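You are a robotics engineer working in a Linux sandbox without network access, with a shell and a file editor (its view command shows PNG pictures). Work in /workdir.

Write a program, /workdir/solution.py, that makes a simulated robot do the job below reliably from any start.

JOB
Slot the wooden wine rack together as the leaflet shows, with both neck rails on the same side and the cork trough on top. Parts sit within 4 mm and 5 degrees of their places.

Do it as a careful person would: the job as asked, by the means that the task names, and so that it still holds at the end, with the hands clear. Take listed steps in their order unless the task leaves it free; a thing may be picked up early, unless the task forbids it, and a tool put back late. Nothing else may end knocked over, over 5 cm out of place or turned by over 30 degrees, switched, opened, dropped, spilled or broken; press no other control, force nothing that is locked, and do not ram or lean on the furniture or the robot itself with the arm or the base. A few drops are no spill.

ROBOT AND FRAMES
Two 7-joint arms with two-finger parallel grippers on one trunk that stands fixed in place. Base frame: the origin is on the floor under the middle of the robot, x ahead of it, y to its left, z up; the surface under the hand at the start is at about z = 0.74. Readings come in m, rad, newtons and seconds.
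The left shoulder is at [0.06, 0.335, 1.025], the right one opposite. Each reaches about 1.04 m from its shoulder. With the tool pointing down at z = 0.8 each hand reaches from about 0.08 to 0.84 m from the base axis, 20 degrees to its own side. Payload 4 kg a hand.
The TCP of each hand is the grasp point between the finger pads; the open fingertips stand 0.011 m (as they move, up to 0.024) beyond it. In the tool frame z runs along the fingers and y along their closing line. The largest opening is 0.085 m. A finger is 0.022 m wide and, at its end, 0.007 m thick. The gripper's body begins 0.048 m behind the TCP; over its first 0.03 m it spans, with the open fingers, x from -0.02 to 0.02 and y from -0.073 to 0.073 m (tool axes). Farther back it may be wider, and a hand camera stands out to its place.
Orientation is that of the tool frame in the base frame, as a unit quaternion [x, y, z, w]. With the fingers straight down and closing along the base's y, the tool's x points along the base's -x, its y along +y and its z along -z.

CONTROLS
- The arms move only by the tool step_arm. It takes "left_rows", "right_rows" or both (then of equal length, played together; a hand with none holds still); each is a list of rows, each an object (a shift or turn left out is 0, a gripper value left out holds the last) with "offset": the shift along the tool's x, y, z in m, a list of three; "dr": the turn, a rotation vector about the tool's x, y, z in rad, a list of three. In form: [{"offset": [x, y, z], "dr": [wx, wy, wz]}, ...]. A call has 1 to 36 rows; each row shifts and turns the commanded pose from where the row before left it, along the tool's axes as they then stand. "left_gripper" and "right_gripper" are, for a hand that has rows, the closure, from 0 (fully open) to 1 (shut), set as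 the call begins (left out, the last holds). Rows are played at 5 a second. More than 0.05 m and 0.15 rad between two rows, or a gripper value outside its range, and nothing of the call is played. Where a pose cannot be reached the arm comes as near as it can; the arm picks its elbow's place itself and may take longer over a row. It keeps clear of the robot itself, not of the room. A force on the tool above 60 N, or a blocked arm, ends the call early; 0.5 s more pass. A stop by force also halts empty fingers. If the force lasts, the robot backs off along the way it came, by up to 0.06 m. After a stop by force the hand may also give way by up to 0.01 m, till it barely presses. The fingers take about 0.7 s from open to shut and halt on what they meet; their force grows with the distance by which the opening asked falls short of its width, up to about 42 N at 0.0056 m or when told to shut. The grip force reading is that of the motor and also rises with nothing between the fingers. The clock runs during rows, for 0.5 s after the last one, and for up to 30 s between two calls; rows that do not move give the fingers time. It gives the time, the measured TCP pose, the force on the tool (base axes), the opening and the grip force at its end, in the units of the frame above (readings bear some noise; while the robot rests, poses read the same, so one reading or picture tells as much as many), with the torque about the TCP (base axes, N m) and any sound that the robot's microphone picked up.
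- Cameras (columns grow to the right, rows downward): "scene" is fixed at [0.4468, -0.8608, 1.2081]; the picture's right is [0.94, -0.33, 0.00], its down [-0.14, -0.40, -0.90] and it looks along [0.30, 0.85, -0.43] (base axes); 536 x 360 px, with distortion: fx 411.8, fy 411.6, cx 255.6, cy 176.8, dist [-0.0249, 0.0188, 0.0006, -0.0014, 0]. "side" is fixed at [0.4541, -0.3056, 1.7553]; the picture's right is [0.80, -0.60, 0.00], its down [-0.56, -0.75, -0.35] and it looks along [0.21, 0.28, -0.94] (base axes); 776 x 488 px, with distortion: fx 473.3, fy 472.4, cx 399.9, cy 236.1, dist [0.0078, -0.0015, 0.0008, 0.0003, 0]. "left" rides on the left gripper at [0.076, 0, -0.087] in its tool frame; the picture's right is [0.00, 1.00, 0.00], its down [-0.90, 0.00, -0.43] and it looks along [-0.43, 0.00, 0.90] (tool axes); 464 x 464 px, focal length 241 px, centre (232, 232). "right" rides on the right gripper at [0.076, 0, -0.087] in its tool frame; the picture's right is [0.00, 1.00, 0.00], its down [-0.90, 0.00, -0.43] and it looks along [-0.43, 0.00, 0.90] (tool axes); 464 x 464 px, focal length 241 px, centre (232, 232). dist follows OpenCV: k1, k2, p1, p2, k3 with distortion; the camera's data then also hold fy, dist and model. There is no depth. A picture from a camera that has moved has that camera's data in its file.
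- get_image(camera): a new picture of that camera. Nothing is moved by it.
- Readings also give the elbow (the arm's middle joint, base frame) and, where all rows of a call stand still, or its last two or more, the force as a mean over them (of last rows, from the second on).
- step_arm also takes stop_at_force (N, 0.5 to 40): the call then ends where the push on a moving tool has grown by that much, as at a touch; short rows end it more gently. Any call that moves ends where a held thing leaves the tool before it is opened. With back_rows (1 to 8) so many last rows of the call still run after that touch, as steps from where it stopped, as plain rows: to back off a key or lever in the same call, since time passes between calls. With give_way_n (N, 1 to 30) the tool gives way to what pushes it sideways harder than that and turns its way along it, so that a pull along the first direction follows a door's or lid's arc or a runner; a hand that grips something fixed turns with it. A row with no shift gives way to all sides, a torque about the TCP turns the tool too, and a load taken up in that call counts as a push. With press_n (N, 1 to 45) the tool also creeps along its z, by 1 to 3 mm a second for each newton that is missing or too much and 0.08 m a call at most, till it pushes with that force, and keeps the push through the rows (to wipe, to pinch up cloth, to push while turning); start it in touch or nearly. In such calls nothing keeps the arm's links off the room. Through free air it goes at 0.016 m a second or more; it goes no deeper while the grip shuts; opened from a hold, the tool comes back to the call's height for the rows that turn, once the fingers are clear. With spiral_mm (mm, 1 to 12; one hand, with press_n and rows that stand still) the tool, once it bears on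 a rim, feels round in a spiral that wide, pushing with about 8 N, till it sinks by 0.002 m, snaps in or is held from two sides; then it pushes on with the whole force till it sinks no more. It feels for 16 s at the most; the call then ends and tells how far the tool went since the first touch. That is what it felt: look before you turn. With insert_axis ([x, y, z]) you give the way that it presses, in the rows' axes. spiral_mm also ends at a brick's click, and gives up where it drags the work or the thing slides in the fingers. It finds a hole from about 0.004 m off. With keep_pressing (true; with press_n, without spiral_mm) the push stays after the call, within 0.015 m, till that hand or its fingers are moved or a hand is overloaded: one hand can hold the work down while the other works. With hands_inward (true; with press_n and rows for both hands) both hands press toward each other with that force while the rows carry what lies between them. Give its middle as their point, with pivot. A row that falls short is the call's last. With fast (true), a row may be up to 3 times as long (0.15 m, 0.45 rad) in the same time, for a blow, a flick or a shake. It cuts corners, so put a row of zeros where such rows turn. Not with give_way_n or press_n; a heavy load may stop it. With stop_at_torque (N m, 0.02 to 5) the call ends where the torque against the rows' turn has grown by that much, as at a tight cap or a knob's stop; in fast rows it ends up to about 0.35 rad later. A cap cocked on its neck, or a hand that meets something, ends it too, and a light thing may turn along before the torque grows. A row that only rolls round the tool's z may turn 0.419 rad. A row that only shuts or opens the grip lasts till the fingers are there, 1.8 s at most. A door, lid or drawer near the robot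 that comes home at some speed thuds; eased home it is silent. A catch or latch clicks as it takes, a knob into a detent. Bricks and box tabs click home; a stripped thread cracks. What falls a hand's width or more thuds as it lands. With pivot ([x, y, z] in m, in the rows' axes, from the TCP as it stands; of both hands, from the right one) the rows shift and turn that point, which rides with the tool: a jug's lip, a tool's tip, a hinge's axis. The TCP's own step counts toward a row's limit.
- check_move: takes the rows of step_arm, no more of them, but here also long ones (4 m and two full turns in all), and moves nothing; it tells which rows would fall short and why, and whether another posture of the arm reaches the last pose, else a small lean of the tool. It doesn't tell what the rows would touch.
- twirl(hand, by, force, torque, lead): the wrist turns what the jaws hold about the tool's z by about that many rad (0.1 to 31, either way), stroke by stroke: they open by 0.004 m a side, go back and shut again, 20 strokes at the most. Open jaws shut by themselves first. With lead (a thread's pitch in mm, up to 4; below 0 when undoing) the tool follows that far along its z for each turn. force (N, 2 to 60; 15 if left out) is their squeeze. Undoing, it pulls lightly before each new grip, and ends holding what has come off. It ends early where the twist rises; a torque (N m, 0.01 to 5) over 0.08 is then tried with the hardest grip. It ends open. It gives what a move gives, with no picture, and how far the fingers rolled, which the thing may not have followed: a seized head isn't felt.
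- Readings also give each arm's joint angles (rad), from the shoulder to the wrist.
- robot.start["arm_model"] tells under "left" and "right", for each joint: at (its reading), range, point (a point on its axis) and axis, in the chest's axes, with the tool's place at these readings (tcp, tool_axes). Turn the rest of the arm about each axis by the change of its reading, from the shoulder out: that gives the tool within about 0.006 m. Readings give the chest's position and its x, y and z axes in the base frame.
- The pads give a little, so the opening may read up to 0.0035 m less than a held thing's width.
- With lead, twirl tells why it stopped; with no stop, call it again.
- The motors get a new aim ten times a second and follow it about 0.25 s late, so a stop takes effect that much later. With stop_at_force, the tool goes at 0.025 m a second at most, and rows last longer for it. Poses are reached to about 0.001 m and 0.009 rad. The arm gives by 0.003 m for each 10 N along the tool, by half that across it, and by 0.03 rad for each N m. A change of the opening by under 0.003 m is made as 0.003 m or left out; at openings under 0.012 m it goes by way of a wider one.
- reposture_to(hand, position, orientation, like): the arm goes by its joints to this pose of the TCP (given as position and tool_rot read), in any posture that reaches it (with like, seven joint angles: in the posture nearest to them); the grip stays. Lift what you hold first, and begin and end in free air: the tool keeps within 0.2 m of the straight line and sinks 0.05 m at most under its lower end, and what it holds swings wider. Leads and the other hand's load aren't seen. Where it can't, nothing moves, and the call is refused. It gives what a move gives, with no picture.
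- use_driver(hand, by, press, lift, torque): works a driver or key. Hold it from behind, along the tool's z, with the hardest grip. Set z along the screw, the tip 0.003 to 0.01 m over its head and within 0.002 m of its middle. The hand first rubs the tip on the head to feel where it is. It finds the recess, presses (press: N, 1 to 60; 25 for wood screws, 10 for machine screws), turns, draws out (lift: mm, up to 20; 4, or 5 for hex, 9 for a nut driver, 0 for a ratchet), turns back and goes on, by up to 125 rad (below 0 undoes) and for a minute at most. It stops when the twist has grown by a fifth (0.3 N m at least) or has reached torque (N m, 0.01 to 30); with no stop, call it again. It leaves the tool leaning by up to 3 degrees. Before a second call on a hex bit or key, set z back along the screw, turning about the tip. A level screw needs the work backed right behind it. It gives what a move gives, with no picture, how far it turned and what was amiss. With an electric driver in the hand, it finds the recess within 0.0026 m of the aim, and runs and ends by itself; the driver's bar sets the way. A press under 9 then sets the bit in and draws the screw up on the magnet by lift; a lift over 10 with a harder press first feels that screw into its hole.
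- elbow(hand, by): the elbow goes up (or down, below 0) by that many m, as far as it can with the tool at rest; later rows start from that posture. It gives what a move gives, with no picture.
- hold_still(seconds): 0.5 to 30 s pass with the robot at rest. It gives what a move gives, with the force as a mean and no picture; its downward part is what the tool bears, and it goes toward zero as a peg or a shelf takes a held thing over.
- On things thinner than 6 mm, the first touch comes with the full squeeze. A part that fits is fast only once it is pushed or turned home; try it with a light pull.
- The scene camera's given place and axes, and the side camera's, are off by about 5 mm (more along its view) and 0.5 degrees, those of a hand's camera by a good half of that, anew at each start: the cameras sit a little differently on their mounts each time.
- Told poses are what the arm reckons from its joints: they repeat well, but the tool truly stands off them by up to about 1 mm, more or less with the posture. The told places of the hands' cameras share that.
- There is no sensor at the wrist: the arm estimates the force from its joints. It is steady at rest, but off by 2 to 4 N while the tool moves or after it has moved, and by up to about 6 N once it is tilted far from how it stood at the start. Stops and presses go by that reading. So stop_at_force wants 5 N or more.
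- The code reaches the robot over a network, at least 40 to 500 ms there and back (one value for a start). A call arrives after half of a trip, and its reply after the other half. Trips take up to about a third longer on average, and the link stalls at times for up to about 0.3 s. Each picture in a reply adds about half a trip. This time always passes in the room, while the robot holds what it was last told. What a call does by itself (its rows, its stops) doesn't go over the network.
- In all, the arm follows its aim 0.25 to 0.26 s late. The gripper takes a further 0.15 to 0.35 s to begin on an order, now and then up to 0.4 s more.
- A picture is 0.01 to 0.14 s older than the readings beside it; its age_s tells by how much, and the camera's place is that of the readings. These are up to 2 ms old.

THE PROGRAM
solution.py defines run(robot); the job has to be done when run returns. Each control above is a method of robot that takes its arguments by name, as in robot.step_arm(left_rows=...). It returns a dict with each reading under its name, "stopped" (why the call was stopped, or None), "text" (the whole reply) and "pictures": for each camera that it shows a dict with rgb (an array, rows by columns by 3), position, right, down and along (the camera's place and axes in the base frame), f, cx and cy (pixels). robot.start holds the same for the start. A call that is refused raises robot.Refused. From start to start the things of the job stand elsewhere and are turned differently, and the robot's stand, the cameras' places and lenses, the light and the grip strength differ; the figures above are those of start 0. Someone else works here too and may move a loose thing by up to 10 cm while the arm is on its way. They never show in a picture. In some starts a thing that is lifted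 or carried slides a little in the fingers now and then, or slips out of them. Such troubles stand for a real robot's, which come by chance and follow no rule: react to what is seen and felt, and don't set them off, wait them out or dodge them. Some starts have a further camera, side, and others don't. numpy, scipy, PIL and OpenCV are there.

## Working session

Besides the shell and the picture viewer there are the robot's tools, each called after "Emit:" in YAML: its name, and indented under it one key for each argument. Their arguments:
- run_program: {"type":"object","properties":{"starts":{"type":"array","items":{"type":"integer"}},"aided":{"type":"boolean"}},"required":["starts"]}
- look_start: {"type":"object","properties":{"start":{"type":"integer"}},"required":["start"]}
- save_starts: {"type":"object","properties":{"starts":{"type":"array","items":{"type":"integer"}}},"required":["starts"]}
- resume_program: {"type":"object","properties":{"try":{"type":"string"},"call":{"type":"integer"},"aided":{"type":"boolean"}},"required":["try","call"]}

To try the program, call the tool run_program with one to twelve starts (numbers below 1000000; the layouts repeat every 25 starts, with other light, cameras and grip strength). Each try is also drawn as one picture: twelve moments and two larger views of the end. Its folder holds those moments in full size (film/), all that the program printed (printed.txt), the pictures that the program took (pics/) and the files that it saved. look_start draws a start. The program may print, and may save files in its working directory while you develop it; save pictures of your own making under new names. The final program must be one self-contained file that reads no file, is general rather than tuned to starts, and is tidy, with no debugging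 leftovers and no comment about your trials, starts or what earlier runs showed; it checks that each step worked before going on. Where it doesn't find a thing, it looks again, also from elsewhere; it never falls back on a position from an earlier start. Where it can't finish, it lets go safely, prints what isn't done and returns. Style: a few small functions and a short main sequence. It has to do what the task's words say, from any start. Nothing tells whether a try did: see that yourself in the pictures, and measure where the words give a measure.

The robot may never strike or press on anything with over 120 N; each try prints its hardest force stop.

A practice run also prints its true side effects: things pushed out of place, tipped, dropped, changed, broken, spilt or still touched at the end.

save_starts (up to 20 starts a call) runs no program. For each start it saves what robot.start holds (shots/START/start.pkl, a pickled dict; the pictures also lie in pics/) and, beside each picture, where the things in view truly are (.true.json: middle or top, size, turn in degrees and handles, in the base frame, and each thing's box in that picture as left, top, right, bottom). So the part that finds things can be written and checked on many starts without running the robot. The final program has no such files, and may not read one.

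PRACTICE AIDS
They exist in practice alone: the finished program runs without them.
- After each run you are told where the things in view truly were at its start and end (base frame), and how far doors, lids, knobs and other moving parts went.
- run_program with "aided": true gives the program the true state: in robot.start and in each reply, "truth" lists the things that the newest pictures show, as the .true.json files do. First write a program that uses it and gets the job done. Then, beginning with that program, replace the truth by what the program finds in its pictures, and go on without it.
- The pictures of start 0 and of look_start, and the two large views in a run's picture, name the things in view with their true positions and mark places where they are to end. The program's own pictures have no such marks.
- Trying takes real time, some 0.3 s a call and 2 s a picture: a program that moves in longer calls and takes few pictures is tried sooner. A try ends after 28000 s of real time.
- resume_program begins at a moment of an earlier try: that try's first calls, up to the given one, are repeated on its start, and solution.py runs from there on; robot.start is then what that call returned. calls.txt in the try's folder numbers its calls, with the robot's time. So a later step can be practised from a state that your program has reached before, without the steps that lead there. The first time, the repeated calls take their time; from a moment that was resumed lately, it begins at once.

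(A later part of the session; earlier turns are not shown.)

```bash
cd /workdir; python3 -c "
import pickle,json,glob
for i in range(25):
    s=pickle.load(open(f'shots/{i}/start.pkl','rb'))
    th={}
    for f in glob.glob(f'shots/{i}/pics/*.true.json'):
        for t in json.load(open(f))['things']:
            th[(t['name'],tuple(t['centre']))]=t
    print(i,s['left_position'],s['right_position'],s['chest position'],{c:p['rgb'].shape for c,p in s['pictures'].items()}, s['pictures']['scene']['position'])
    for k,t in sorted(th.items(),key=lambda kv:kv[0][1][1]):
        print('    ',t['name'],t['centre'],t.get('size'),t.get('yaw'),t.get('foot_top_z'))
"; python3 -c "import cv2,scipy,numpy,PIL;print(cv2.__version__,scipy.__version__,numpy.__version__,PIL.__version__)"; which gcc g++; python3 -c "import matplotlib"; python3 -c "import torch"
```

```text
0 [0.4926, 0.2298, 1.0488] [0.4752, -0.2646, 1.0183] [0.0, 0.0001, 1.0248] {'scene': (360, 536, 3), 'right': (464, 464, 3), 'left': (464, 464, 3), 'side': (488, 776, 3)} [ 0.4468 -0.8608  1.2081]
     cork trough [0.679, -0.401, 0.761] [0.236, 0.05, 0.024] -2.0 [0.749, 0.773]
     rack side [0.68, -0.344, 0.805] [0.21, 0.012, 0.112] -2.0 [0.749, 0.861]
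     rack side [0.681, -0.296, 0.805] [0.21, 0.012, 0.112] -2.0 [0.749, 0.861]
     rack side [0.683, -0.248, 0.805] [0.21, 0.012, 0.112] -2.0 [0.749, 0.861]
     rack side [0.684, -0.2, 0.805] [0.21, 0.012, 0.112] -2.0 [0.749, 0.861]
     rack plinth [0.718, -0.031, 0.766] [0.212, 0.21, 0.034] -92.0 [0.749, 0.783]
     blue work board [0.698, -0.03, 0.752] [0.8, 0.32, 0.025] -92.0 [0.74, 0.765]
     neck rail [0.693, 0.145, 0.779] [0.24, 0.012, 0.06] -2.0 [0.749, 0.809]
     neck rail [0.694, 0.205, 0.779] [0.24, 0.012, 0.06] -2.0 [0.749, 0.809]
     belly rail [0.696, 0.265, 0.779] [0.24, 0.012, 0.06] -2.0 [0.749, 0.809]
     belly rail [0.698, 0.325, 0.779] [0.24, 0.012, 0.06] -2.0 [0.749, 0.809]
     door lever [0.339, 0.572, 1.021] None None None
1 [0.4175, 0.1932, 1.0749] [0.4897, -0.2357, 1.0571] [-0.0001, 0.0, 1.0247] {'scene': (360, 536, 3), 'right': (464, 464, 3), 'left': (464, 464, 3), 'side': (488, 776, 3)} [-0.0176 -0.5755  1.0932]
     cork trough [0.72, -0.402, 0.761] [0.236, 0.05, 0.024] -174.0 [0.749, 0.773]
     rack side [0.733, -0.321, 0.805] [0.21, 0.012, 0.112] 1.0 [0.749, 0.861]
     rack side [0.732, -0.273, 0.805] [0.21, 0.012, 0.112] 1.0 [0.749, 0.861]
     rack side [0.731, -0.225, 0.805] [0.21, 0.012, 0.112] 1.0 [0.749, 0.861]
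     rack side [0.73, -0.177, 0.805] [0.21, 0.012, 0.112] 1.0 [0.749, 0.861]
     rack plinth [0.757, -0.006, 0.766] [0.212, 0.21, 0.034] -89.0 [0.749, 0.783]
     neck rail [0.723, 0.168, 0.779] [0.24, 0.012, 0.06] 1.0 [0.749, 0.809]
     neck rail [0.722, 0.228, 0.779] [0.24, 0.012, 0.06] 1.0 [0.749, 0.809]
     belly rail [0.721, 0.288, 0.779] [0.24, 0.012, 0.06] 1.0 [0.749, 0.809]
     belly rail [0.72, 0.348, 0.779] [0.24, 0.012, 0.06] 1.0 [0.749, 0.809]
     door lever [0.389, 0.622, 1.021] None None None
2 [0.4952, 0.2237, 1.0484] [0.4178, -0.641, 1.0446] [-0.0001, -0.0001, 1.0249] {'scene': (360, 536, 3), 'right': (464, 464, 3), 'left': (464, 464, 3), 'side': (488, 776, 3)} [ 0.3122 -0.4989  2.2105]
     cork trough [0.656, -0.359, 0.761] [0.236, 0.05, 0.024] -3.0 [0.749, 0.773]
     rack side [0.66, -0.303, 0.805] [0.21, 0.012, 0.112] -3.0 [0.749, 0.861]
     rack side [0.663, -0.255, 0.805] [0.21, 0.012, 0.112] -3.0 [0.749, 0.861]
     rack side [0.665, -0.207, 0.805] [0.21, 0.012, 0.112] -3.0 [0.749, 0.861]
     rack side [0.668, -0.159, 0.805] [0.21, 0.012, 0.112] -3.0 [0.749, 0.861]
     rack plinth [0.708, 0.009, 0.766] [0.212, 0.21, 0.034] -93.0 [0.749, 0.783]
     blue work board [0.688, 0.01, 0.752] [0.8, 0.32, 0.025] -93.0 [0.74, 0.765]
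     neck rail [0.688, 0.186, 0.779] [0.24, 0.012, 0.06] -3.0 [0.749, 0.809]
     neck rail [0.692, 0.246, 0.779] [0.24, 0.012, 0.06] -3.0 [0.749, 0.809]
     belly rail [0.695, 0.305, 0.779] [0.24, 0.012, 0.06] -3.0 [0.749, 0.809]
     belly rail [0.699, 0.365, 0.779] [0.24, 0.012, 0.06] -3.0 [0.749, 0.809]
     door lever [0.339, 0.622, 1.021] None None None
3 [0.4972, 0.2196, 1.032] [0.3966, -0.6613, 0.9986] [-0.0002, 0.0001, 1.0248] {'scene': (360, 536, 3), 'right': (464, 464, 3), 'left': (464, 464, 3), 'side': (488, 776, 3)} [-1.477  -1.7118  2.0493]
     cork trough [0.691, -0.402, 0.761] [0.236, 0.05, 0.024] 2.0 [0.749, 0.773]
     rack side [0.689, -0.345, 0.805] [0.21, 0.012, 0.112] 2.0 [0.749, 0.861]
     rack side [0.688, -0.297, 0.805] [0.21, 0.012, 0.112] 2.0 [0.749, 0.861]
     rack side [0.687, -0.249, 0.805] [0.21, 0.012, 0.112] 2.0 [0.749, 0.861]
     rack side [0.685, -0.201, 0.805] [0.21, 0.012, 0.112] 2.0 [0.749, 0.861]
     blue work board [0.691, -0.031, 0.752] [0.8, 0.32, 0.025] -88.0 [0.74, 0.765]
     rack plinth [0.71, -0.03, 0.766] [0.212, 0.21, 0.034] -88.0 [0.749, 0.783]
     neck rail [0.676, 0.144, 0.779] [0.24, 0.012, 0.06] 2.0 [0.749, 0.809]
     neck rail [0.674, 0.204, 0.779] [0.24, 0.012, 0.06] 2.0 [0.749, 0.809]
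     belly rail [0.672, 0.264, 0.779] [0.24, 0.012, 0.06] 2.0 [0.749, 0.809]
     belly rail [0.671, 0.324, 0.779] [0.24, 0.012, 0.06] 2.0 [0.749, 0.809]
     door lever [0.339, 0.622, 1.021] None None None
4 [0.4325, 0.1567, 1.0848] [0.3634, -0.6923, 1.0214] [-0.0, -0.0001, 1.0249] {'scene': (360, 536, 3), 'right': (464, 464, 3), 'left': (464, 464, 3), 'side': (488, 776, 3)} [-0.025  -0.9388  1.129 ]
     cork trough [0.707, -0.474, 0.761] [0.236, 0.05, 0.024] -3.0 [0.749, 0.773]
     rack side [0.71, -0.417, 0.805] [0.21, 0.012, 0.112] -3.0 [0.749, 0.861]
     rack side [0.713, -0.369, 0.805] [0.21, 0.012, 0.112] -3.0 [0.749, 0.861]
     rack side [0.716, -0.321, 0.805] [0.21, 0.012, 0.112] -3.0 [0.749, 0.861]
     rack side [0.719, -0.273, 0.805] [0.21, 0.012, 0.112] -3.0 [0.749, 0.861]
     rack plinth [0.758, -0.105, 0.766] [0.212, 0.21, 0.034] -93.0 [0.749, 0.783]
     neck rail [0.739, 0.071, 0.779] [0.24, 0.012, 0.06] -3.0 [0.749, 0.809]
     neck rail [0.742, 0.131, 0.779] [0.24, 0.012, 0.06] -3.0 [0.749, 0.809]
     belly rail [0.746, 0.191, 0.779] [0.24, 0.012, 0.06] -3.0 [0.749, 0.809]
     belly rail [0.749, 0.251, 0.779] [0.24, 0.012, 0.06] -3.0 [0.749, 0.809]
     door lever [0.389, 0.572, 1.021] None None None
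5 [0.5181, 0.1649, 1.0398] [0.377, -0.6799, 0.9908] [0.0, -0.0001, 1.0248] {'scene': (360, 536, 3), 'right': (464, 464, 3), 'left': (464, 464, 3), 'side': (488, 776, 3)} [-0.0764 -0.8616  1.149 ]
     cork trough [0.68, -0.446, 0.761] [0.236, 0.05, 0.024] -1.0 [0.749, 0.773]
     rack side [0.68, -0.389, 0.805] [0.21, 0.012, 0.112] -1.0 [0.749, 0.861]
     rack side [0.681, -0.341, 0.805] [0.21, 0.012, 0.112] -1.0 [0.749, 0.861]
     rack side [0.682, -0.293, 0.805] [0.21, 0.012, 0.112] -1.0 [0.749, 0.861]
     rack side [0.682, -0.245, 0.805] [0.21, 0.012, 0.112] -1.0 [0.749, 0.861]
     blue work board [0.695, -0.075, 0.752] [0.8, 0.32, 0.025] -91.0 [0.74, 0.765]
     rack plinth [0.746, -0.066, 0.766] [0.212, 0.21, 0.034] 89.0 [0.749, 0.783]
     neck rail [0.687, 0.1, 0.779] [0.24, 0.012, 0.06] -1.0 [0.749, 0.809]
     neck rail [0.688, 0.16, 0.779] [0.24, 0.012, 0.06] -1.0 [0.749, 0.809]
     belly rail [0.689, 0.22, 0.779] [0.24, 0.012, 0.06] -1.0 [0.749, 0.809]
     belly rail [0.689, 0.28, 0.779] [0.24, 0.012, 0.06] -1.0 [0.749, 0.809]
     door lever [0.339, 0.572, 1.021] None None None
6 [0.4333, 0.1535, 1.0811] [0.4336, -0.1524, 1.071] [0.0001, -0.0001, 1.0247] {'scene': (360, 536, 3), 'right': (464, 464, 3), 'left': (464, 464, 3), 'side': (488, 776, 3)} [ 0.4225 -1.1304  1.362 ]
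     cork trough [0.718, -0.37, 0.761] [0.236, 0.05, 0.024] -1.0 [0.749, 0.773]
     rack side [0.719, -0.313, 0.805] [0.21, 0.012, 0.112] -1.0 [0.749, 0.861]
     rack side [0.719, -0.265, 0.805] [0.21, 0.012, 0.112] -1.0 [0.749, 0.861]
     rack side [0.72, -0.217, 0.805] [0.21, 0.012, 0.112] -1.0 [0.749, 0.861]
     rack side [0.72, -0.169, 0.805] [0.21, 0.012, 0.112] -1.0 [0.749, 0.861]
     rack plinth [0.756, 0.027, 0.766] [0.212, 0.21, 0.034] -105.0 [0.749, 0.783]
     neck rail [0.724, 0.176, 0.779] [0.24, 0.012, 0.06] -1.0 [0.749, 0.809]
     neck rail [0.725, 0.236, 0.779] [0.24, 0.012, 0.06] -1.0 [0.749, 0.809]
     belly rail [0.725, 0.296, 0.779] [0.24, 0.012, 0.06] -1.0 [0.749, 0.809]
     belly rail [0.726, 0.356, 0.779] [0.24, 0.012, 0.06] -1.0 [0.749, 0.809]
7 [0.5235, 0.1461, 0.9907] [0.544, -0.3117, 0.9927] [-0.0, 0.0001, 1.0248] {'scene': (360, 536, 3), 'right': (464, 464, 3), 'left': (464, 464, 3), 'side': (488, 776, 3)} [ 0.1545 -0.8355  1.1848]
     cork trough [0.679, -0.516, 0.761] [0.236, 0.05, 0.024] 0.0 [0.749, 0.773]
     rack side [0.679, -0.459, 0.805] [0.21, 0.012, 0.112] 0.0 [0.749, 0.861]
     rack side [0.679, -0.411, 0.805] [0.21, 0.012, 0.112] 0.0 [0.749, 0.861]
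     rack side [0.679, -0.363, 0.805] [0.21, 0.012, 0.112] 0.0 [0.749, 0.861]
     rack side [0.679, -0.315, 0.805] [0.21, 0.012, 0.112] 0.0 [0.749, 0.861]
     rack plinth [0.708, -0.145, 0.766] [0.212, 0.21, 0.034] -90.0 [0.749, 0.783]
     blue work board [0.688, -0.145, 0.752] [0.8, 0.32, 0.025] -90.0 [0.74, 0.765]
     neck rail [0.678, 0.03, 0.779] [0.24, 0.012, 0.06] 0.0 [0.749, 0.809]
     neck rail [0.678, 0.09, 0.779] [0.24, 0.012, 0.06] 0.0 [0.749, 0.809]
     belly rail [0.678, 0.15, 0.779] [0.24, 0.012, 0.06] 0.0 [0.749, 0.809]
     belly rail [0.678, 0.21, 0.779] [0.24, 0.012, 0.06] 0.0 [0.749, 0.809]
     door lever [0.339, 0.522, 1.021] None None None
8 [0.4916, 0.2312, 1.0695] [0.5201, -0.1569, 1.0393] [0.0, -0.0001, 1.0248] {'scene': (360, 536, 3), 'right': (464, 464, 3), 'left': (464, 464, 3), 'side': (488, 776, 3)} [ 0.0891 -0.726   1.1238]
     cork trough [0.718, -0.388, 0.761] [0.236, 0.05, 0.024] 14.0 [0.74, 0.782]
     rack side [0.693, -0.3, 0.805] [0.21, 0.012, 0.112] 1.0 [0.749, 0.861]
     rack side [0.692, -0.252, 0.805] [0.21, 0.012, 0.112] 1.0 [0.749, 0.861]
     rack side [0.691, -0.204, 0.805] [0.21, 0.012, 0.112] 1.0 [0.749, 0.861]
     rack side [0.691, -0.156, 0.805] [0.21, 0.012, 0.112] 1.0 [0.749, 0.861]
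     rack plinth [0.718, 0.014, 0.766] [0.212, 0.21, 0.034] -89.0 [0.749, 0.783]
     blue work board [0.698, 0.014, 0.752] [0.8, 0.32, 0.025] -89.0 [0.74, 0.765]
     neck rail [0.686, 0.189, 0.779] [0.24, 0.012, 0.06] 1.0 [0.749, 0.809]
     neck rail [0.685, 0.249, 0.779] [0.24, 0.012, 0.06] 1.0 [0.749, 0.809]
     belly rail [0.684, 0.309, 0.779] [0.24, 0.012, 0.06] 1.0 [0.749, 0.809]
     belly rail [0.683, 0.369, 0.779] [0.24, 0.012, 0.06] 1.0 [0.749, 0.809]
9 [0.4442, 0.119, 1.0766] [0.4553, -0.2965, 1.0309] [0.0001, 0.0002, 1.0249] {'scene': (360, 536, 3), 'right': (464, 464, 3), 'left': (464, 464, 3), 'side': (488, 776, 3)} [ 0.0386 -0.7342  1.0817]
     cork trough [0.675, -0.469, 0.761] [0.236, 0.05, 0.024] 0.0 [0.749, 0.773]
     rack side [0.675, -0.412, 0.805] [0.21, 0.012, 0.112] 0.0 [0.749, 0.861]
     rack side [0.675, -0.364, 0.805] [0.21, 0.012, 0.112] 0.0 [0.749, 0.861]
     rack side [0.675, -0.316, 0.805] [0.21, 0.012, 0.112] 0.0 [0.749, 0.861]
     rack side [0.675, -0.268, 0.805] [0.21, 0.012, 0.112] 0.0 [0.749, 0.861]
     blue work board [0.685, -0.098, 0.752] [0.8, 0.32, 0.025] -90.0 [0.74, 0.765]
     rack plinth [0.751, -0.071, 0.766] [0.212, 0.21, 0.034] -89.0 [0.749, 0.783]
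     neck rail [0.675, 0.077, 0.779] [0.24, 0.012, 0.06] 0.0 [0.749, 0.809]
     neck rail [0.675, 0.137, 0.779] [0.24, 0.012, 0.06] 0.0 [0.749, 0.809]
     belly rail [0.675, 0.197, 0.779] [0.24, 0.012, 0.06] 0.0 [0.749, 0.809]
     belly rail [0.675, 0.257, 0.779] [0.24, 0.012, 0.06] 0.0 [0.749, 0.809]
10 [0.3737, 0.0437, 1.0229] [0.4525, -0.3007, 1.0418] [0.0001, 0.0001, 1.0246] {'scene': (360, 536, 3), 'right': (464, 464, 3), 'left': (464, 464, 3), 'side': (488, 776, 3)} [ 0.2017 -0.883   1.2038]
     cork trough [0.678, -0.523, 0.761] [0.236, 0.05, 0.024] 0.0 [0.749, 0.773]
     rack side [0.678, -0.466, 0.805] [0.21, 0.012, 0.112] 0.0 [0.749, 0.861]
     rack side [0.679, -0.418, 0.805] [0.21, 0.012, 0.112] 0.0 [0.749, 0.861]
     rack side [0.679, -0.37, 0.805] [0.21, 0.012, 0.112] 0.0 [0.749, 0.861]
     rack side [0.679, -0.322, 0.805] [0.21, 0.012, 0.112] 0.0 [0.749, 0.861]
     rack plinth [0.71, -0.152, 0.766] [0.212, 0.21, 0.034] -90.0 [0.749, 0.783]
     blue work board [0.69, -0.152, 0.752] [0.8, 0.32, 0.025] -90.0 [0.74, 0.765]
     neck rail [0.682, 0.023, 0.779] [0.24, 0.012, 0.06] 0.0 [0.749, 0.809]
     neck rail [0.682, 0.083, 0.779] [0.24, 0.012, 0.06] 0.0 [0.749, 0.809]
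     belly rail [0.682, 0.143, 0.779] [0.24, 0.012, 0.06] 0.0 [0.749, 0.809]
     belly rail [0.683, 0.203, 0.779] [0.24, 0.012, 0.06] 0.0 [0.749, 0.809]
11 [0.437, 0.1431, 1.0856] [0.3745, -0.6824, 1.0087] [-0.0, 0.0001, 1.0248] {'scene': (360, 536, 3), 'right': (464, 464, 3), 'left': (464, 464, 3), 'side': (488, 776, 3)} [ 0.265  -1.3829  1.4824]
     cork trough [0.695, -0.481, 0.76] [0.236, 0.05, 0.024] 17.0 [0.74, 0.781]
     rack side [0.665, -0.389, 0.805] [0.21, 0.012, 0.112] -2.0 [0.749, 0.861]
     rack side [0.667, -0.341, 0.805] [0.21, 0.012, 0.112] -2.0 [0.749, 0.861]
     rack side [0.668, -0.293, 0.805] [0.21, 0.012, 0.112] -2.0 [0.749, 0.861]
     rack side [0.67, -0.245, 0.805] [0.21, 0.012, 0.112] -2.0 [0.749, 0.861]
     rack plinth [0.707, -0.076, 0.766] [0.212, 0.21, 0.034] -92.0 [0.749, 0.783]
     neck rail [0.683, 0.1, 0.779] [0.24, 0.012, 0.06] -2.0 [0.749, 0.809]
     neck rail [0.686, 0.16, 0.779] [0.24, 0.012, 0.06] -2.0 [0.749, 0.809]
     belly rail [0.688, 0.22, 0.779] [0.24, 0.012, 0.06] -2.0 [0.749, 0.809]
     belly rail [0.69, 0.28, 0.779] [0.24, 0.012, 0.06] -2.0 [0.749, 0.809]
     door lever [0.339, 0.572, 1.021] None None None
12 [0.5043, 0.202, 1.0025] [0.312, -0.5658, 1.0798] [-0.0, -0.0001, 1.0249] {'scene': (360, 536, 3), 'right': (464, 464, 3), 'left': (464, 464, 3), 'side': (488, 776, 3)} [0.4384 0.0109 1.9323]
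     cork trough [0.721, -0.417, 0.76] [0.236, 0.05, 0.024] 171.0 [0.74, 0.78]
     rack side [0.691, -0.325, 0.805] [0.21, 0.012, 0.112] 0.0 [0.749, 0.861]
     rack side [0.691, -0.277, 0.805] [0.21, 0.012, 0.112] 0.0 [0.749, 0.861]
     rack side [0.692, -0.229, 0.805] [0.21, 0.012, 0.112] 0.0 [0.749, 0.861]
     rack side [0.692, -0.181, 0.805] [0.21, 0.012, 0.112] 0.0 [0.749, 0.861]
     rack plinth [0.723, -0.011, 0.766] [0.212, 0.21, 0.034] -90.0 [0.749, 0.783]
     blue work board [0.703, -0.011, 0.752] [0.8, 0.32, 0.025] -90.0 [0.74, 0.765]
     neck rail [0.694, 0.164, 0.779] [0.24, 0.012, 0.06] 0.0 [0.749, 0.809]
     neck rail [0.695, 0.224, 0.779] [0.24, 0.012, 0.06] 0.0 [0.749, 0.809]
     belly rail [0.695, 0.284, 0.779] [0.24, 0.012, 0.06] 0.0 [0.749, 0.809]
     belly rail [0.695, 0.344, 0.779] [0.24, 0.012, 0.06] 0.0 [0.749, 0.809]
13 [0.4995, 0.2143, 1.0398] [0.4719, -0.2699, 1.0703] [-0.0, -0.0002, 1.0247] {'scene': (360, 536, 3), 'right': (464, 464, 3), 'left': (464, 464, 3), 'side': (488, 776, 3)} [ 0.3254 -0.8725  1.2325]
     cork trough [0.773, -0.464, 0.761] [0.236, 0.05, 0.024] -175.0 [0.749, 0.773]
     rack side [0.728, -0.383, 0.805] [0.21, 0.012, 0.112] 0.0 [0.749, 0.861]
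     rack side [0.728, -0.335, 0.805] [0.21, 0.012, 0.112] 0.0 [0.749, 0.861]
     rack side [0.728, -0.287, 0.805] [0.21, 0.012, 0.112] 0.0 [0.749, 0.861]
     rack side [0.728, -0.239, 0.805] [0.21, 0.012, 0.112] 0.0 [0.749, 0.861]
     rack plinth [0.791, -0.037, 0.766] [0.212, 0.21, 0.034] 6.0 [0.749, 0.783]
     neck rail [0.728, 0.106, 0.779] [0.24, 0.012, 0.06] 0.0 [0.749, 0.809]
     neck rail [0.728, 0.166, 0.779] [0.24, 0.012, 0.06] 0.0 [0.749, 0.809]
     belly rail [0.728, 0.226, 0.779] [0.24, 0.012, 0.06] 0.0 [0.749, 0.809]
     belly rail [0.727, 0.286, 0.779] [0.24, 0.012, 0.06] 0.0 [0.749, 0.809]
     door lever [0.389, 0.572, 1.021] None None None
14 [0.4299, 0.1633, 1.0632] [0.4871, -0.241, 0.9945] [0.0, -0.0, 1.0247] {'scene': (360, 536, 3), 'right': (464, 464, 3), 'left': (464, 464, 3), 'side': (488, 776, 3)} [ 0.3891 -0.8446  1.2309]
     cork trough [0.735, -0.44, 0.758] [0.236, 0.05, 0.024] 179.0 [0.74, 0.777]
     rack side [0.73, -0.342, 0.805] [0.21, 0.012, 0.112] 0.0 [0.749, 0.861]
     rack side [0.73, -0.294, 0.805] [0.21, 0.012, 0.112] 0.0 [0.749, 0.861]
     rack side [0.73, -0.246, 0.805] [0.21, 0.012, 0.112] 0.0 [0.749, 0.861]
     rack side [0.73, -0.198, 0.805] [0.21, 0.012, 0.112] 0.0 [0.749, 0.861]
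     rack plinth [0.789, -0.037, 0.766] [0.212, 0.21, 0.034] 103.0 [0.749, 0.783]
     blue work board [0.74, -0.028, 0.752] [0.8, 0.32, 0.025] -90.0 [0.74, 0.765]
     neck rail [0.73, 0.147, 0.779] [0.24, 0.012, 0.06] 0.0 [0.749, 0.809]
     neck rail [0.73, 0.207, 0.779] [0.24, 0.012, 0.06] 0.0 [0.749, 0.809]
     belly rail [0.73, 0.267, 0.779] [0.24, 0.012, 0.06] 0.0 [0.749, 0.809]
     belly rail [0.73, 0.327, 0.779] [0.24, 0.012, 0.06] 0.0 [0.749, 0.809]
15 [0.4871, 0.2423, 1.0532] [0.5157, -0.171, 1.0419] [-0.0001, -0.0, 1.0248] {'scene': (360, 536, 3), 'right': (464, 464, 3), 'left': (464, 464, 3), 'side': (488, 776, 3)} [ 0.1131 -0.6457  1.3088]
     cork trough [0.657, -0.407, 0.761] [0.236, 0.05, 0.024] -3.0 [0.749, 0.773]
     rack side [0.66, -0.35, 0.805] [0.21, 0.012, 0.112] -3.0 [0.749, 0.861]
     rack side [0.663, -0.302, 0.805] [0.21, 0.012, 0.112] -3.0 [0.749, 0.861]
     rack side [0.665, -0.255, 0.805] [0.21, 0.012, 0.112] -3.0 [0.749, 0.861]
     rack side [0.668, -0.207, 0.805] [0.21, 0.012, 0.112] -3.0 [0.749, 0.861]
     blue work board [0.687, -0.037, 0.752] [0.8, 0.32, 0.025] -93.0 [0.74, 0.765]
     rack plinth [0.745, -0.004, 0.766] [0.212, 0.21, 0.034] 82.0 [0.749, 0.783]
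     neck rail [0.686, 0.138, 0.779] [0.24, 0.012, 0.06] -3.0 [0.749, 0.809]
     neck rail [0.69, 0.198, 0.779] [0.24, 0.012, 0.06] -3.0 [0.749, 0.809]
     belly rail [0.693, 0.258, 0.779] [0.24, 0.012, 0.06] -3.0 [0.749, 0.809]
     belly rail [0.696, 0.318, 0.779] [0.24, 0.012, 0.06] -3.0 [0.749, 0.809]
16 [0.4252, 0.176, 1.0838] [0.4397, -0.1341, 1.0975] [0.0001, 0.0001, 1.0246] {'scene': (360, 536, 3), 'right': (464, 464, 3), 'left': (464, 464, 3), 'side': (488, 776, 3)} [ 0.1517 -0.7042  1.2119]
     cork trough [0.653, -0.378, 0.761] [0.236, 0.05, 0.024] -3.0 [0.749, 0.773]
     rack side [0.656, -0.321, 0.805] [0.21, 0.012, 0.112] -3.0 [0.749, 0.861]
     rack side [0.659, -0.273, 0.805] [0.21, 0.012, 0.112] -3.0 [0.749, 0.861]
     rack side [0.661, -0.225, 0.805] [0.21, 0.012, 0.112] -3.0 [0.749, 0.861]
     rack side [0.664, -0.177, 0.805] [0.21, 0.012, 0.112] -3.0 [0.749, 0.861]
     blue work board [0.683, -0.008, 0.752] [0.8, 0.32, 0.025] -93.0 [0.74, 0.765]
     rack plinth [0.707, 0.013, 0.766] [0.212, 0.21, 0.034] 80.0 [0.749, 0.783]
     neck rail [0.682, 0.167, 0.779] [0.24, 0.012, 0.06] -3.0 [0.749, 0.809]
     neck rail [0.685, 0.227, 0.779] [0.24, 0.012, 0.06] -3.0 [0.749, 0.809]
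     belly rail [0.689, 0.287, 0.779] [0.24, 0.012, 0.06] -3.0 [0.749, 0.809]
     belly rail [0.692, 0.347, 0.779] [0.24, 0.012, 0.06] -3.0 [0.749, 0.809]
17 [0.4869, 0.242, 1.011] [0.4925, -0.2296, 1.0362] [-0.0, -0.0, 1.0248] {'scene': (360, 536, 3), 'right': (464, 464, 3), 'left': (464, 464, 3), 'side': (488, 776, 3)} [ 0.0384 -0.5712  1.0975]
     cork trough [0.689, -0.368, 0.761] [0.236, 0.05, 0.024] -179.0 [0.749, 0.773]
     rack side [0.727, -0.304, 0.805] [0.21, 0.012, 0.112] -1.0 [0.749, 0.861]
     rack side [0.728, -0.256, 0.805] [0.21, 0.012, 0.112] -1.0 [0.749, 0.861]
     rack side [0.729, -0.208, 0.805] [0.21, 0.012, 0.112] -1.0 [0.749, 0.861]
     rack side [0.73, -0.16, 0.805] [0.21, 0.012, 0.112] -1.0 [0.749, 0.861]
     blue work board [0.743, 0.01, 0.752] [0.8, 0.32, 0.025] -91.0 [0.74, 0.765]
     rack plinth [0.795, 0.017, 0.766] [0.212, 0.21, 0.034] -171.0 [0.749, 0.783]
     neck rail [0.737, 0.185, 0.779] [0.24, 0.012, 0.06] -1.0 [0.749, 0.809]
     neck rail [0.738, 0.245, 0.779] [0.24, 0.012, 0.06] -1.0 [0.749, 0.809]
     belly rail [0.739, 0.305, 0.779] [0.24, 0.012, 0.06] -1.0 [0.749, 0.809]
     belly rail [0.74, 0.365, 0.779] [0.24, 0.012, 0.06] -1.0 [0.749, 0.809]
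18 [0.446, 0.1115, 1.0371] [0.4919, -0.2326, 1.0459] [0.0002, -0.0, 1.025] {'scene': (360, 536, 3), 'right': (464, 464, 3), 'left': (464, 464, 3), 'side': (488, 776, 3)} [ 0.2953 -0.8364  1.218 ]
     cork trough [0.688, -0.45, 0.761] [0.236, 0.05, 0.024] 0.0 [0.749, 0.773]
     rack side [0.688, -0.393, 0.805] [0.21, 0.012, 0.112] 0.0 [0.749, 0.861]
     rack side [0.688, -0.345, 0.805] [0.21, 0.012, 0.112] 0.0 [0.749, 0.861]
     rack side [0.688, -0.297, 0.805] [0.21, 0.012, 0.112] 0.0 [0.749, 0.861]
     rack side [0.688, -0.249, 0.805] [0.21, 0.012, 0.112] 0.0 [0.749, 0.861]
     rack plinth [0.717, -0.078, 0.766] [0.212, 0.21, 0.034] -90.0 [0.749, 0.783]
     blue work board [0.697, -0.078, 0.752] [0.8, 0.32, 0.025] -90.0 [0.74, 0.765]
     neck rail [0.686, 0.096, 0.779] [0.24, 0.012, 0.06] 0.0 [0.749, 0.809]
     neck rail [0.686, 0.156, 0.779] [0.24, 0.012, 0.06] 0.0 [0.749, 0.809]
     belly rail [0.685, 0.216, 0.779] [0.24, 0.012, 0.06] 0.0 [0.749, 0.809]
     belly rail [0.685, 0.276, 0.779] [0.24, 0.012, 0.06] 0.0 [0.749, 0.809]
19 [0.5234, 0.1456, 1.0247] [0.5012, -0.2125, 1.0314] [0.0001, 0.0002, 1.025] {'scene': (360, 536, 3), 'right': (464, 464, 3), 'left': (464, 464, 3), 'side': (488, 776, 3)} [ 0.1966 -0.8238  1.2644]
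     cork trough [0.652, -0.478, 0.759] [0.236, 0.05, 0.024] 171.0 [0.74, 0.779]
     rack side [0.671, -0.382, 0.805] [0.21, 0.012, 0.112] -1.0 [0.749, 0.861]
     rack side [0.673, -0.334, 0.805] [0.21, 0.012, 0.112] -1.0 [0.749, 0.861]
     rack side [0.674, -0.286, 0.805] [0.21, 0.012, 0.112] -1.0 [0.749, 0.861]
     rack side [0.675, -0.238, 0.805] [0.21, 0.012, 0.112] -1.0 [0.749, 0.861]
     rack plinth [0.739, -0.089, 0.766] [0.212, 0.21, 0.034] 175.0 [0.749, 0.783]
     blue work board [0.689, -0.069, 0.752] [0.8, 0.32, 0.025] -91.0 [0.74, 0.765]
     neck rail [0.683, 0.107, 0.779] [0.24, 0.012, 0.06] -1.0 [0.749, 0.809]
     neck rail [0.684, 0.167, 0.779] [0.24, 0.012, 0.06] -1.0 [0.749, 0.809]
     belly rail [0.686, 0.227, 0.779] [0.24, 0.012, 0.06] -1.0 [0.749, 0.809]
     belly rail [0.687, 0.287, 0.779] [0.24, 0.012, 0.06] -1.0 [0.749, 0.809]
20 [0.4396, 0.1351, 1.0781] [0.3866, -0.6709, 1.0113] [-0.0001, 0.0, 1.0248] {'scene': (360, 536, 3), 'right': (464, 464, 3), 'left': (464, 464, 3), 'side': (488, 776, 3)} [-0.4936 -1.3887  1.5137]
     cork trough [0.652, -0.412, 0.761] [0.236, 0.05, 0.024] -2.0 [0.749, 0.773]
     rack side [0.654, -0.355, 0.805] [0.21, 0.012, 0.112] -2.0 [0.749, 0.861]
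     rack side [0.656, -0.307, 0.805] [0.21, 0.012, 0.112] -2.0 [0.749, 0.861]
     rack side [0.658, -0.259, 0.805] [0.21, 0.012, 0.112] -2.0 [0.749, 0.861]
     rack side [0.66, -0.211, 0.805] [0.21, 0.012, 0.112] -2.0 [0.749, 0.861]
     rack plinth [0.738, -0.071, 0.766] [0.212, 0.21, 0.034] -94.0 [0.749, 0.783]
     blue work board [0.677, -0.042, 0.752] [0.8, 0.32, 0.025] -92.0 [0.74, 0.765]
     neck rail [0.674, 0.133, 0.779] [0.24, 0.012, 0.06] -2.0 [0.749, 0.809]
     neck rail [0.676, 0.193, 0.779] [0.24, 0.012, 0.06] -2.0 [0.749, 0.809]
     belly rail [0.678, 0.253, 0.779] [0.24, 0.012, 0.06] -2.0 [0.749, 0.809]
     belly rail [0.681, 0.313, 0.779] [0.24, 0.012, 0.06] -2.0 [0.749, 0.809]
21 [0.4495, 0.0965, 1.0544] [0.454, -0.299, 1.0737] [0.0002, 0.0, 1.0248] {'scene': (360, 536, 3), 'right': (464, 464, 3), 'left': (464, 464, 3), 'side': (488, 776, 3)} [ 0.0263 -1.0898  1.3429]
     cork trough [0.744, -0.475, 0.761] [0.236, 0.05, 0.024] 2.0 [0.749, 0.773]
     rack side [0.742, -0.418, 0.805] [0.21, 0.012, 0.112] 2.0 [0.749, 0.861]
     rack side [0.741, -0.37, 0.805] [0.21, 0.012, 0.112] 2.0 [0.749, 0.861]
     rack side [0.739, -0.322, 0.805] [0.21, 0.012, 0.112] 2.0 [0.749, 0.861]
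     rack side [0.737, -0.274, 0.805] [0.21, 0.012, 0.112] 2.0 [0.749, 0.861]
     rack plinth [0.762, -0.103, 0.766] [0.212, 0.21, 0.034] -88.0 [0.749, 0.783]
     neck rail [0.726, 0.07, 0.779] [0.24, 0.012, 0.06] 2.0 [0.749, 0.809]
     neck rail [0.723, 0.13, 0.779] [0.24, 0.012, 0.06] 2.0 [0.749, 0.809]
     belly rail [0.721, 0.19, 0.779] [0.24, 0.012, 0.06] 2.0 [0.749, 0.809]
     belly rail [0.719, 0.25, 0.779] [0.24, 0.012, 0.06] 2.0 [0.749, 0.809]
     door lever [0.389, 0.522, 1.021] None None None
22 [0.5275, 0.1305, 1.017] [0.4685, -0.2754, 1.0811] [-0.0001, -0.0, 1.0251] {'scene': (360, 536, 3), 'right': (464, 464, 3), 'left': (464, 464, 3), 'side': (488, 776, 3)} [ 0.0161 -1.0702  1.3882]
     cork trough [0.698, -0.491, 0.759] [0.236, 0.05, 0.024] 0.0 [0.74, 0.777]
     rack side [0.724, -0.394, 0.805] [0.21, 0.012, 0.112] -1.0 [0.749, 0.861]
     rack side [0.724, -0.346, 0.805] [0.21, 0.012, 0.112] -1.0 [0.749, 0.861]
     rack side [0.725, -0.298, 0.805] [0.21, 0.012, 0.112] -1.0 [0.749, 0.861]
     rack side [0.725, -0.25, 0.805] [0.21, 0.012, 0.112] -1.0 [0.749, 0.861]
     rack plinth [0.757, -0.081, 0.766] [0.212, 0.21, 0.034] -91.0 [0.749, 0.783]
     blue work board [0.737, -0.08, 0.752] [0.8, 0.32, 0.025] -91.0 [0.74, 0.765]
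     neck rail [0.729, 0.095, 0.779] [0.24, 0.012, 0.06] -1.0 [0.749, 0.809]
     neck rail [0.729, 0.155, 0.779] [0.24, 0.012, 0.06] -1.0 [0.749, 0.809]
     belly rail [0.73, 0.215, 0.779] [0.24, 0.012, 0.06] -1.0 [0.749, 0.809]
     belly rail [0.731, 0.275, 0.779] [0.24, 0.012, 0.06] -1.0 [0.749, 0.809]
     door lever [0.389, 0.522, 1.021] None None None
23 [0.5077, 0.2853, 1.0472] [0.3287, -0.553, 1.0795] [-0.0, -0.0, 1.0248] {'scene': (360, 536, 3), 'right': (464, 464, 3), 'left': (464, 464, 3), 'side': (488, 776, 3)} [ 0.4794 -1.0276  1.3114]
     cork trough [0.688, -0.343, 0.761] [0.236, 0.05, 0.024] 1.0 [0.749, 0.773]
     rack side [0.686, -0.286, 0.805] [0.21, 0.012, 0.112] 1.0 [0.749, 0.861]
     rack side [0.686, -0.238, 0.805] [0.21, 0.012, 0.112] 1.0 [0.749, 0.861]
     rack side [0.685, -0.19, 0.805] [0.21, 0.012, 0.112] 1.0 [0.749, 0.861]
     rack side [0.684, -0.142, 0.805] [0.21, 0.012, 0.112] 1.0 [0.749, 0.861]
     rack plinth [0.739, 0.028, 0.766] [0.212, 0.21, 0.034] -72.0 [0.749, 0.783]
     blue work board [0.691, 0.028, 0.752] [0.8, 0.32, 0.025] -89.0 [0.74, 0.765]
     neck rail [0.678, 0.203, 0.779] [0.24, 0.012, 0.06] 1.0 [0.749, 0.809]
     neck rail [0.676, 0.263, 0.779] [0.24, 0.012, 0.06] 1.0 [0.749, 0.809]
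     belly rail [0.675, 0.323, 0.779] [0.24, 0.012, 0.06] 1.0 [0.749, 0.809]
     belly rail [0.674, 0.383, 0.779] [0.24, 0.012, 0.06] 1.0 [0.749, 0.809]
     door lever [0.339, 0.672, 1.021] None None None
24 [0.5015, 0.2086, 1.0263] [0.5054, -0.2006, 0.9992] [-0.0001, -0.0001, 1.0249] {'scene': (360, 536, 3), 'right': (464, 464, 3), 'left': (464, 464, 3), 'side': (488, 776, 3)} [-0.0114 -1.0208  1.3274]
     cork trough [0.668, -0.426, 0.761] [0.236, 0.05, 0.024] -169.0 [0.74, 0.782]
     rack side [0.713, -0.34, 0.805] [0.21, 0.012, 0.112] -3.0 [0.749, 0.861]
     rack side [0.716, -0.292, 0.805] [0.21, 0.012, 0.112] -3.0 [0.749, 0.861]
     rack side [0.718, -0.244, 0.805] [0.21, 0.012, 0.112] -3.0 [0.749, 0.861]
     rack side [0.721, -0.196, 0.805] [0.21, 0.012, 0.112] -3.0 [0.749, 0.861]
     rack plinth [0.759, -0.028, 0.766] [0.212, 0.21, 0.034] -93.0 [0.749, 0.783]
     blue work board [0.739, -0.027, 0.752] [0.8, 0.32, 0.025] -93.0 [0.74, 0.765]
     neck rail [0.738, 0.148, 0.779] [0.24, 0.012, 0.06] -3.0 [0.749, 0.809]
     neck rail [0.742, 0.208, 0.779] [0.24, 0.012, 0.06] -3.0 [0.749, 0.809]
     belly rail [0.745, 0.268, 0.779] [0.24, 0.012, 0.06] -3.0 [0.749, 0.809]
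     belly rail [0.748, 0.328, 0.779] [0.24, 0.012, 0.06] -3.0 [0.749, 0.809]
4.12.0 1.16.1 2.3.5 12.3.0which: no gcc in (/usr/local/sbin:/usr/local/bin:/usr/sbin:/usr/bin:/sbin:/bin)
which: no g++ in (/usr/local/sbin:/usr/local/bin:/usr/sbin:/usr/bin:/sbin:/bin)
Traceback (most recent call last):
  File "<string>", line 1, in <module>
    import matplotlib
ModuleNotFoundError: No module named 'matplotlib'
Traceback (most recent call last):
  File "<string>", line 1, in <module>
    import torch
ModuleNotFoundError: No module named 'torch'
```

```bash
cd /workdir; python3 -c "
import cv2
a=cv2.imread('shots/0/pics/000_side.png'); cv2.imwrite('/tmp/a.png',cv2.resize(a[30:450,250:730],None,fx=3,fy=3,interpolation=cv2.INTER_CUBIC))
a=cv2.imread('shots/0/pics/000_scene.png'); cv2.imwrite('/tmp/b.png',cv2.resize(a[50:350,140:520],None,fx=4,fy=4,interpolation=cv2.INTER_CUBIC))
"
```

```text
(no output)
```

View /tmp/a.png

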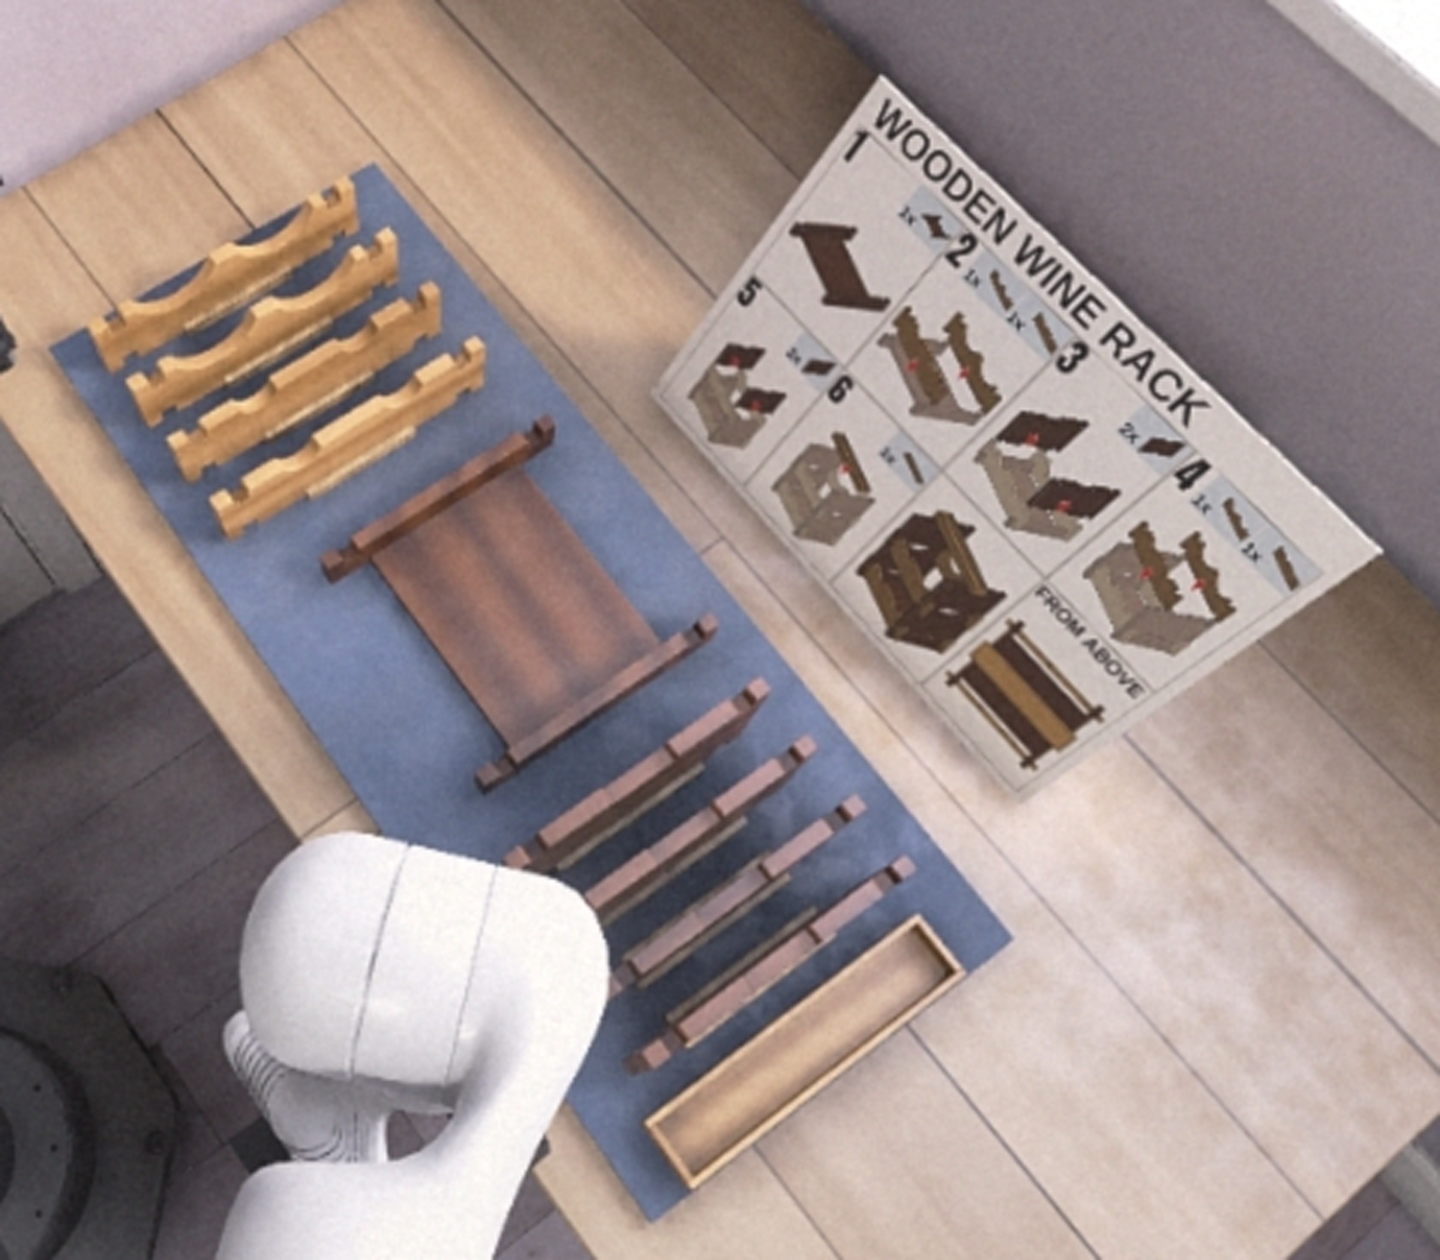

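View /tmp/b.png

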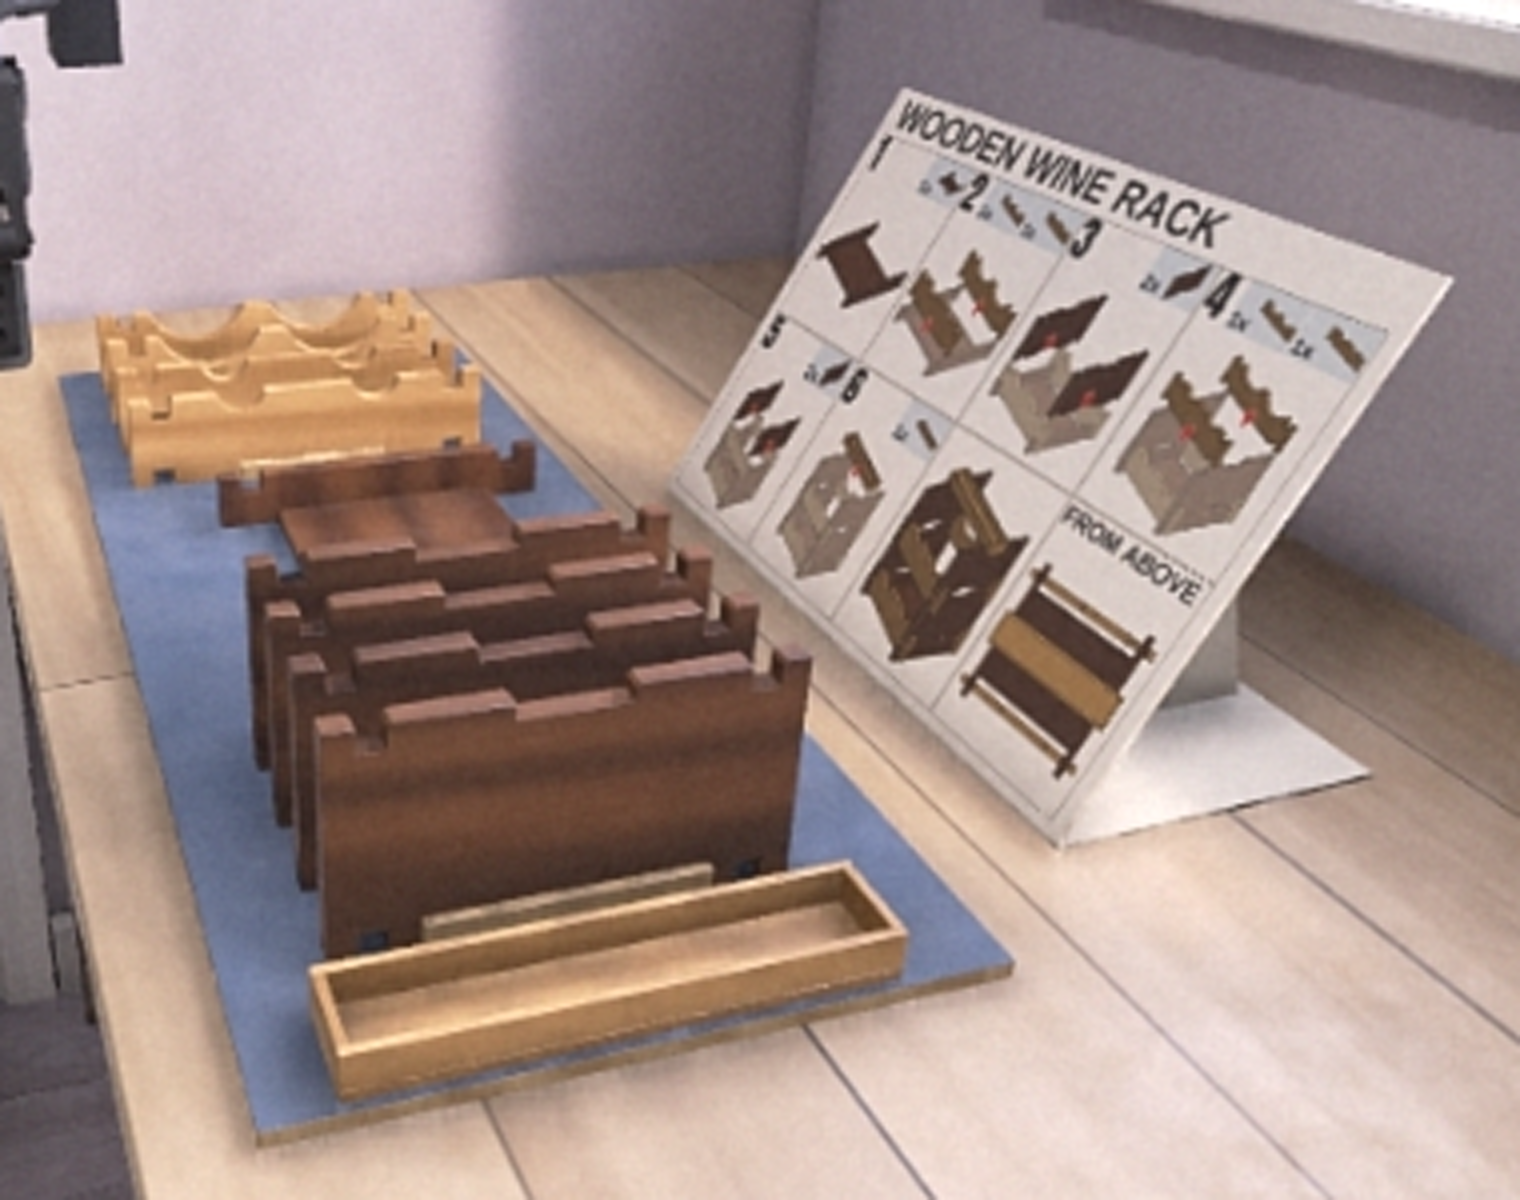

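```bash
cd /workdir; python3 -c "
import cv2,numpy as np
ims=[]
for i in [1,2,3,6,8,11,13,14,17,19,23,24]:
    a=cv2.imread(f'shots/{i}/pics/000_side.png'); a=cv2.resize(a,(620,390),interpolation=cv2.INTER_AREA); cv2.putText(a,str(i),(5,25),0,0.9,(0,0,255),2); ims.append(a)
cv2.imwrite('/tmp/a.png',np.vstack([np.hstack(ims[i:i+3]) for i in range(0,12,3)]))
"
```

```text
(no output)
```

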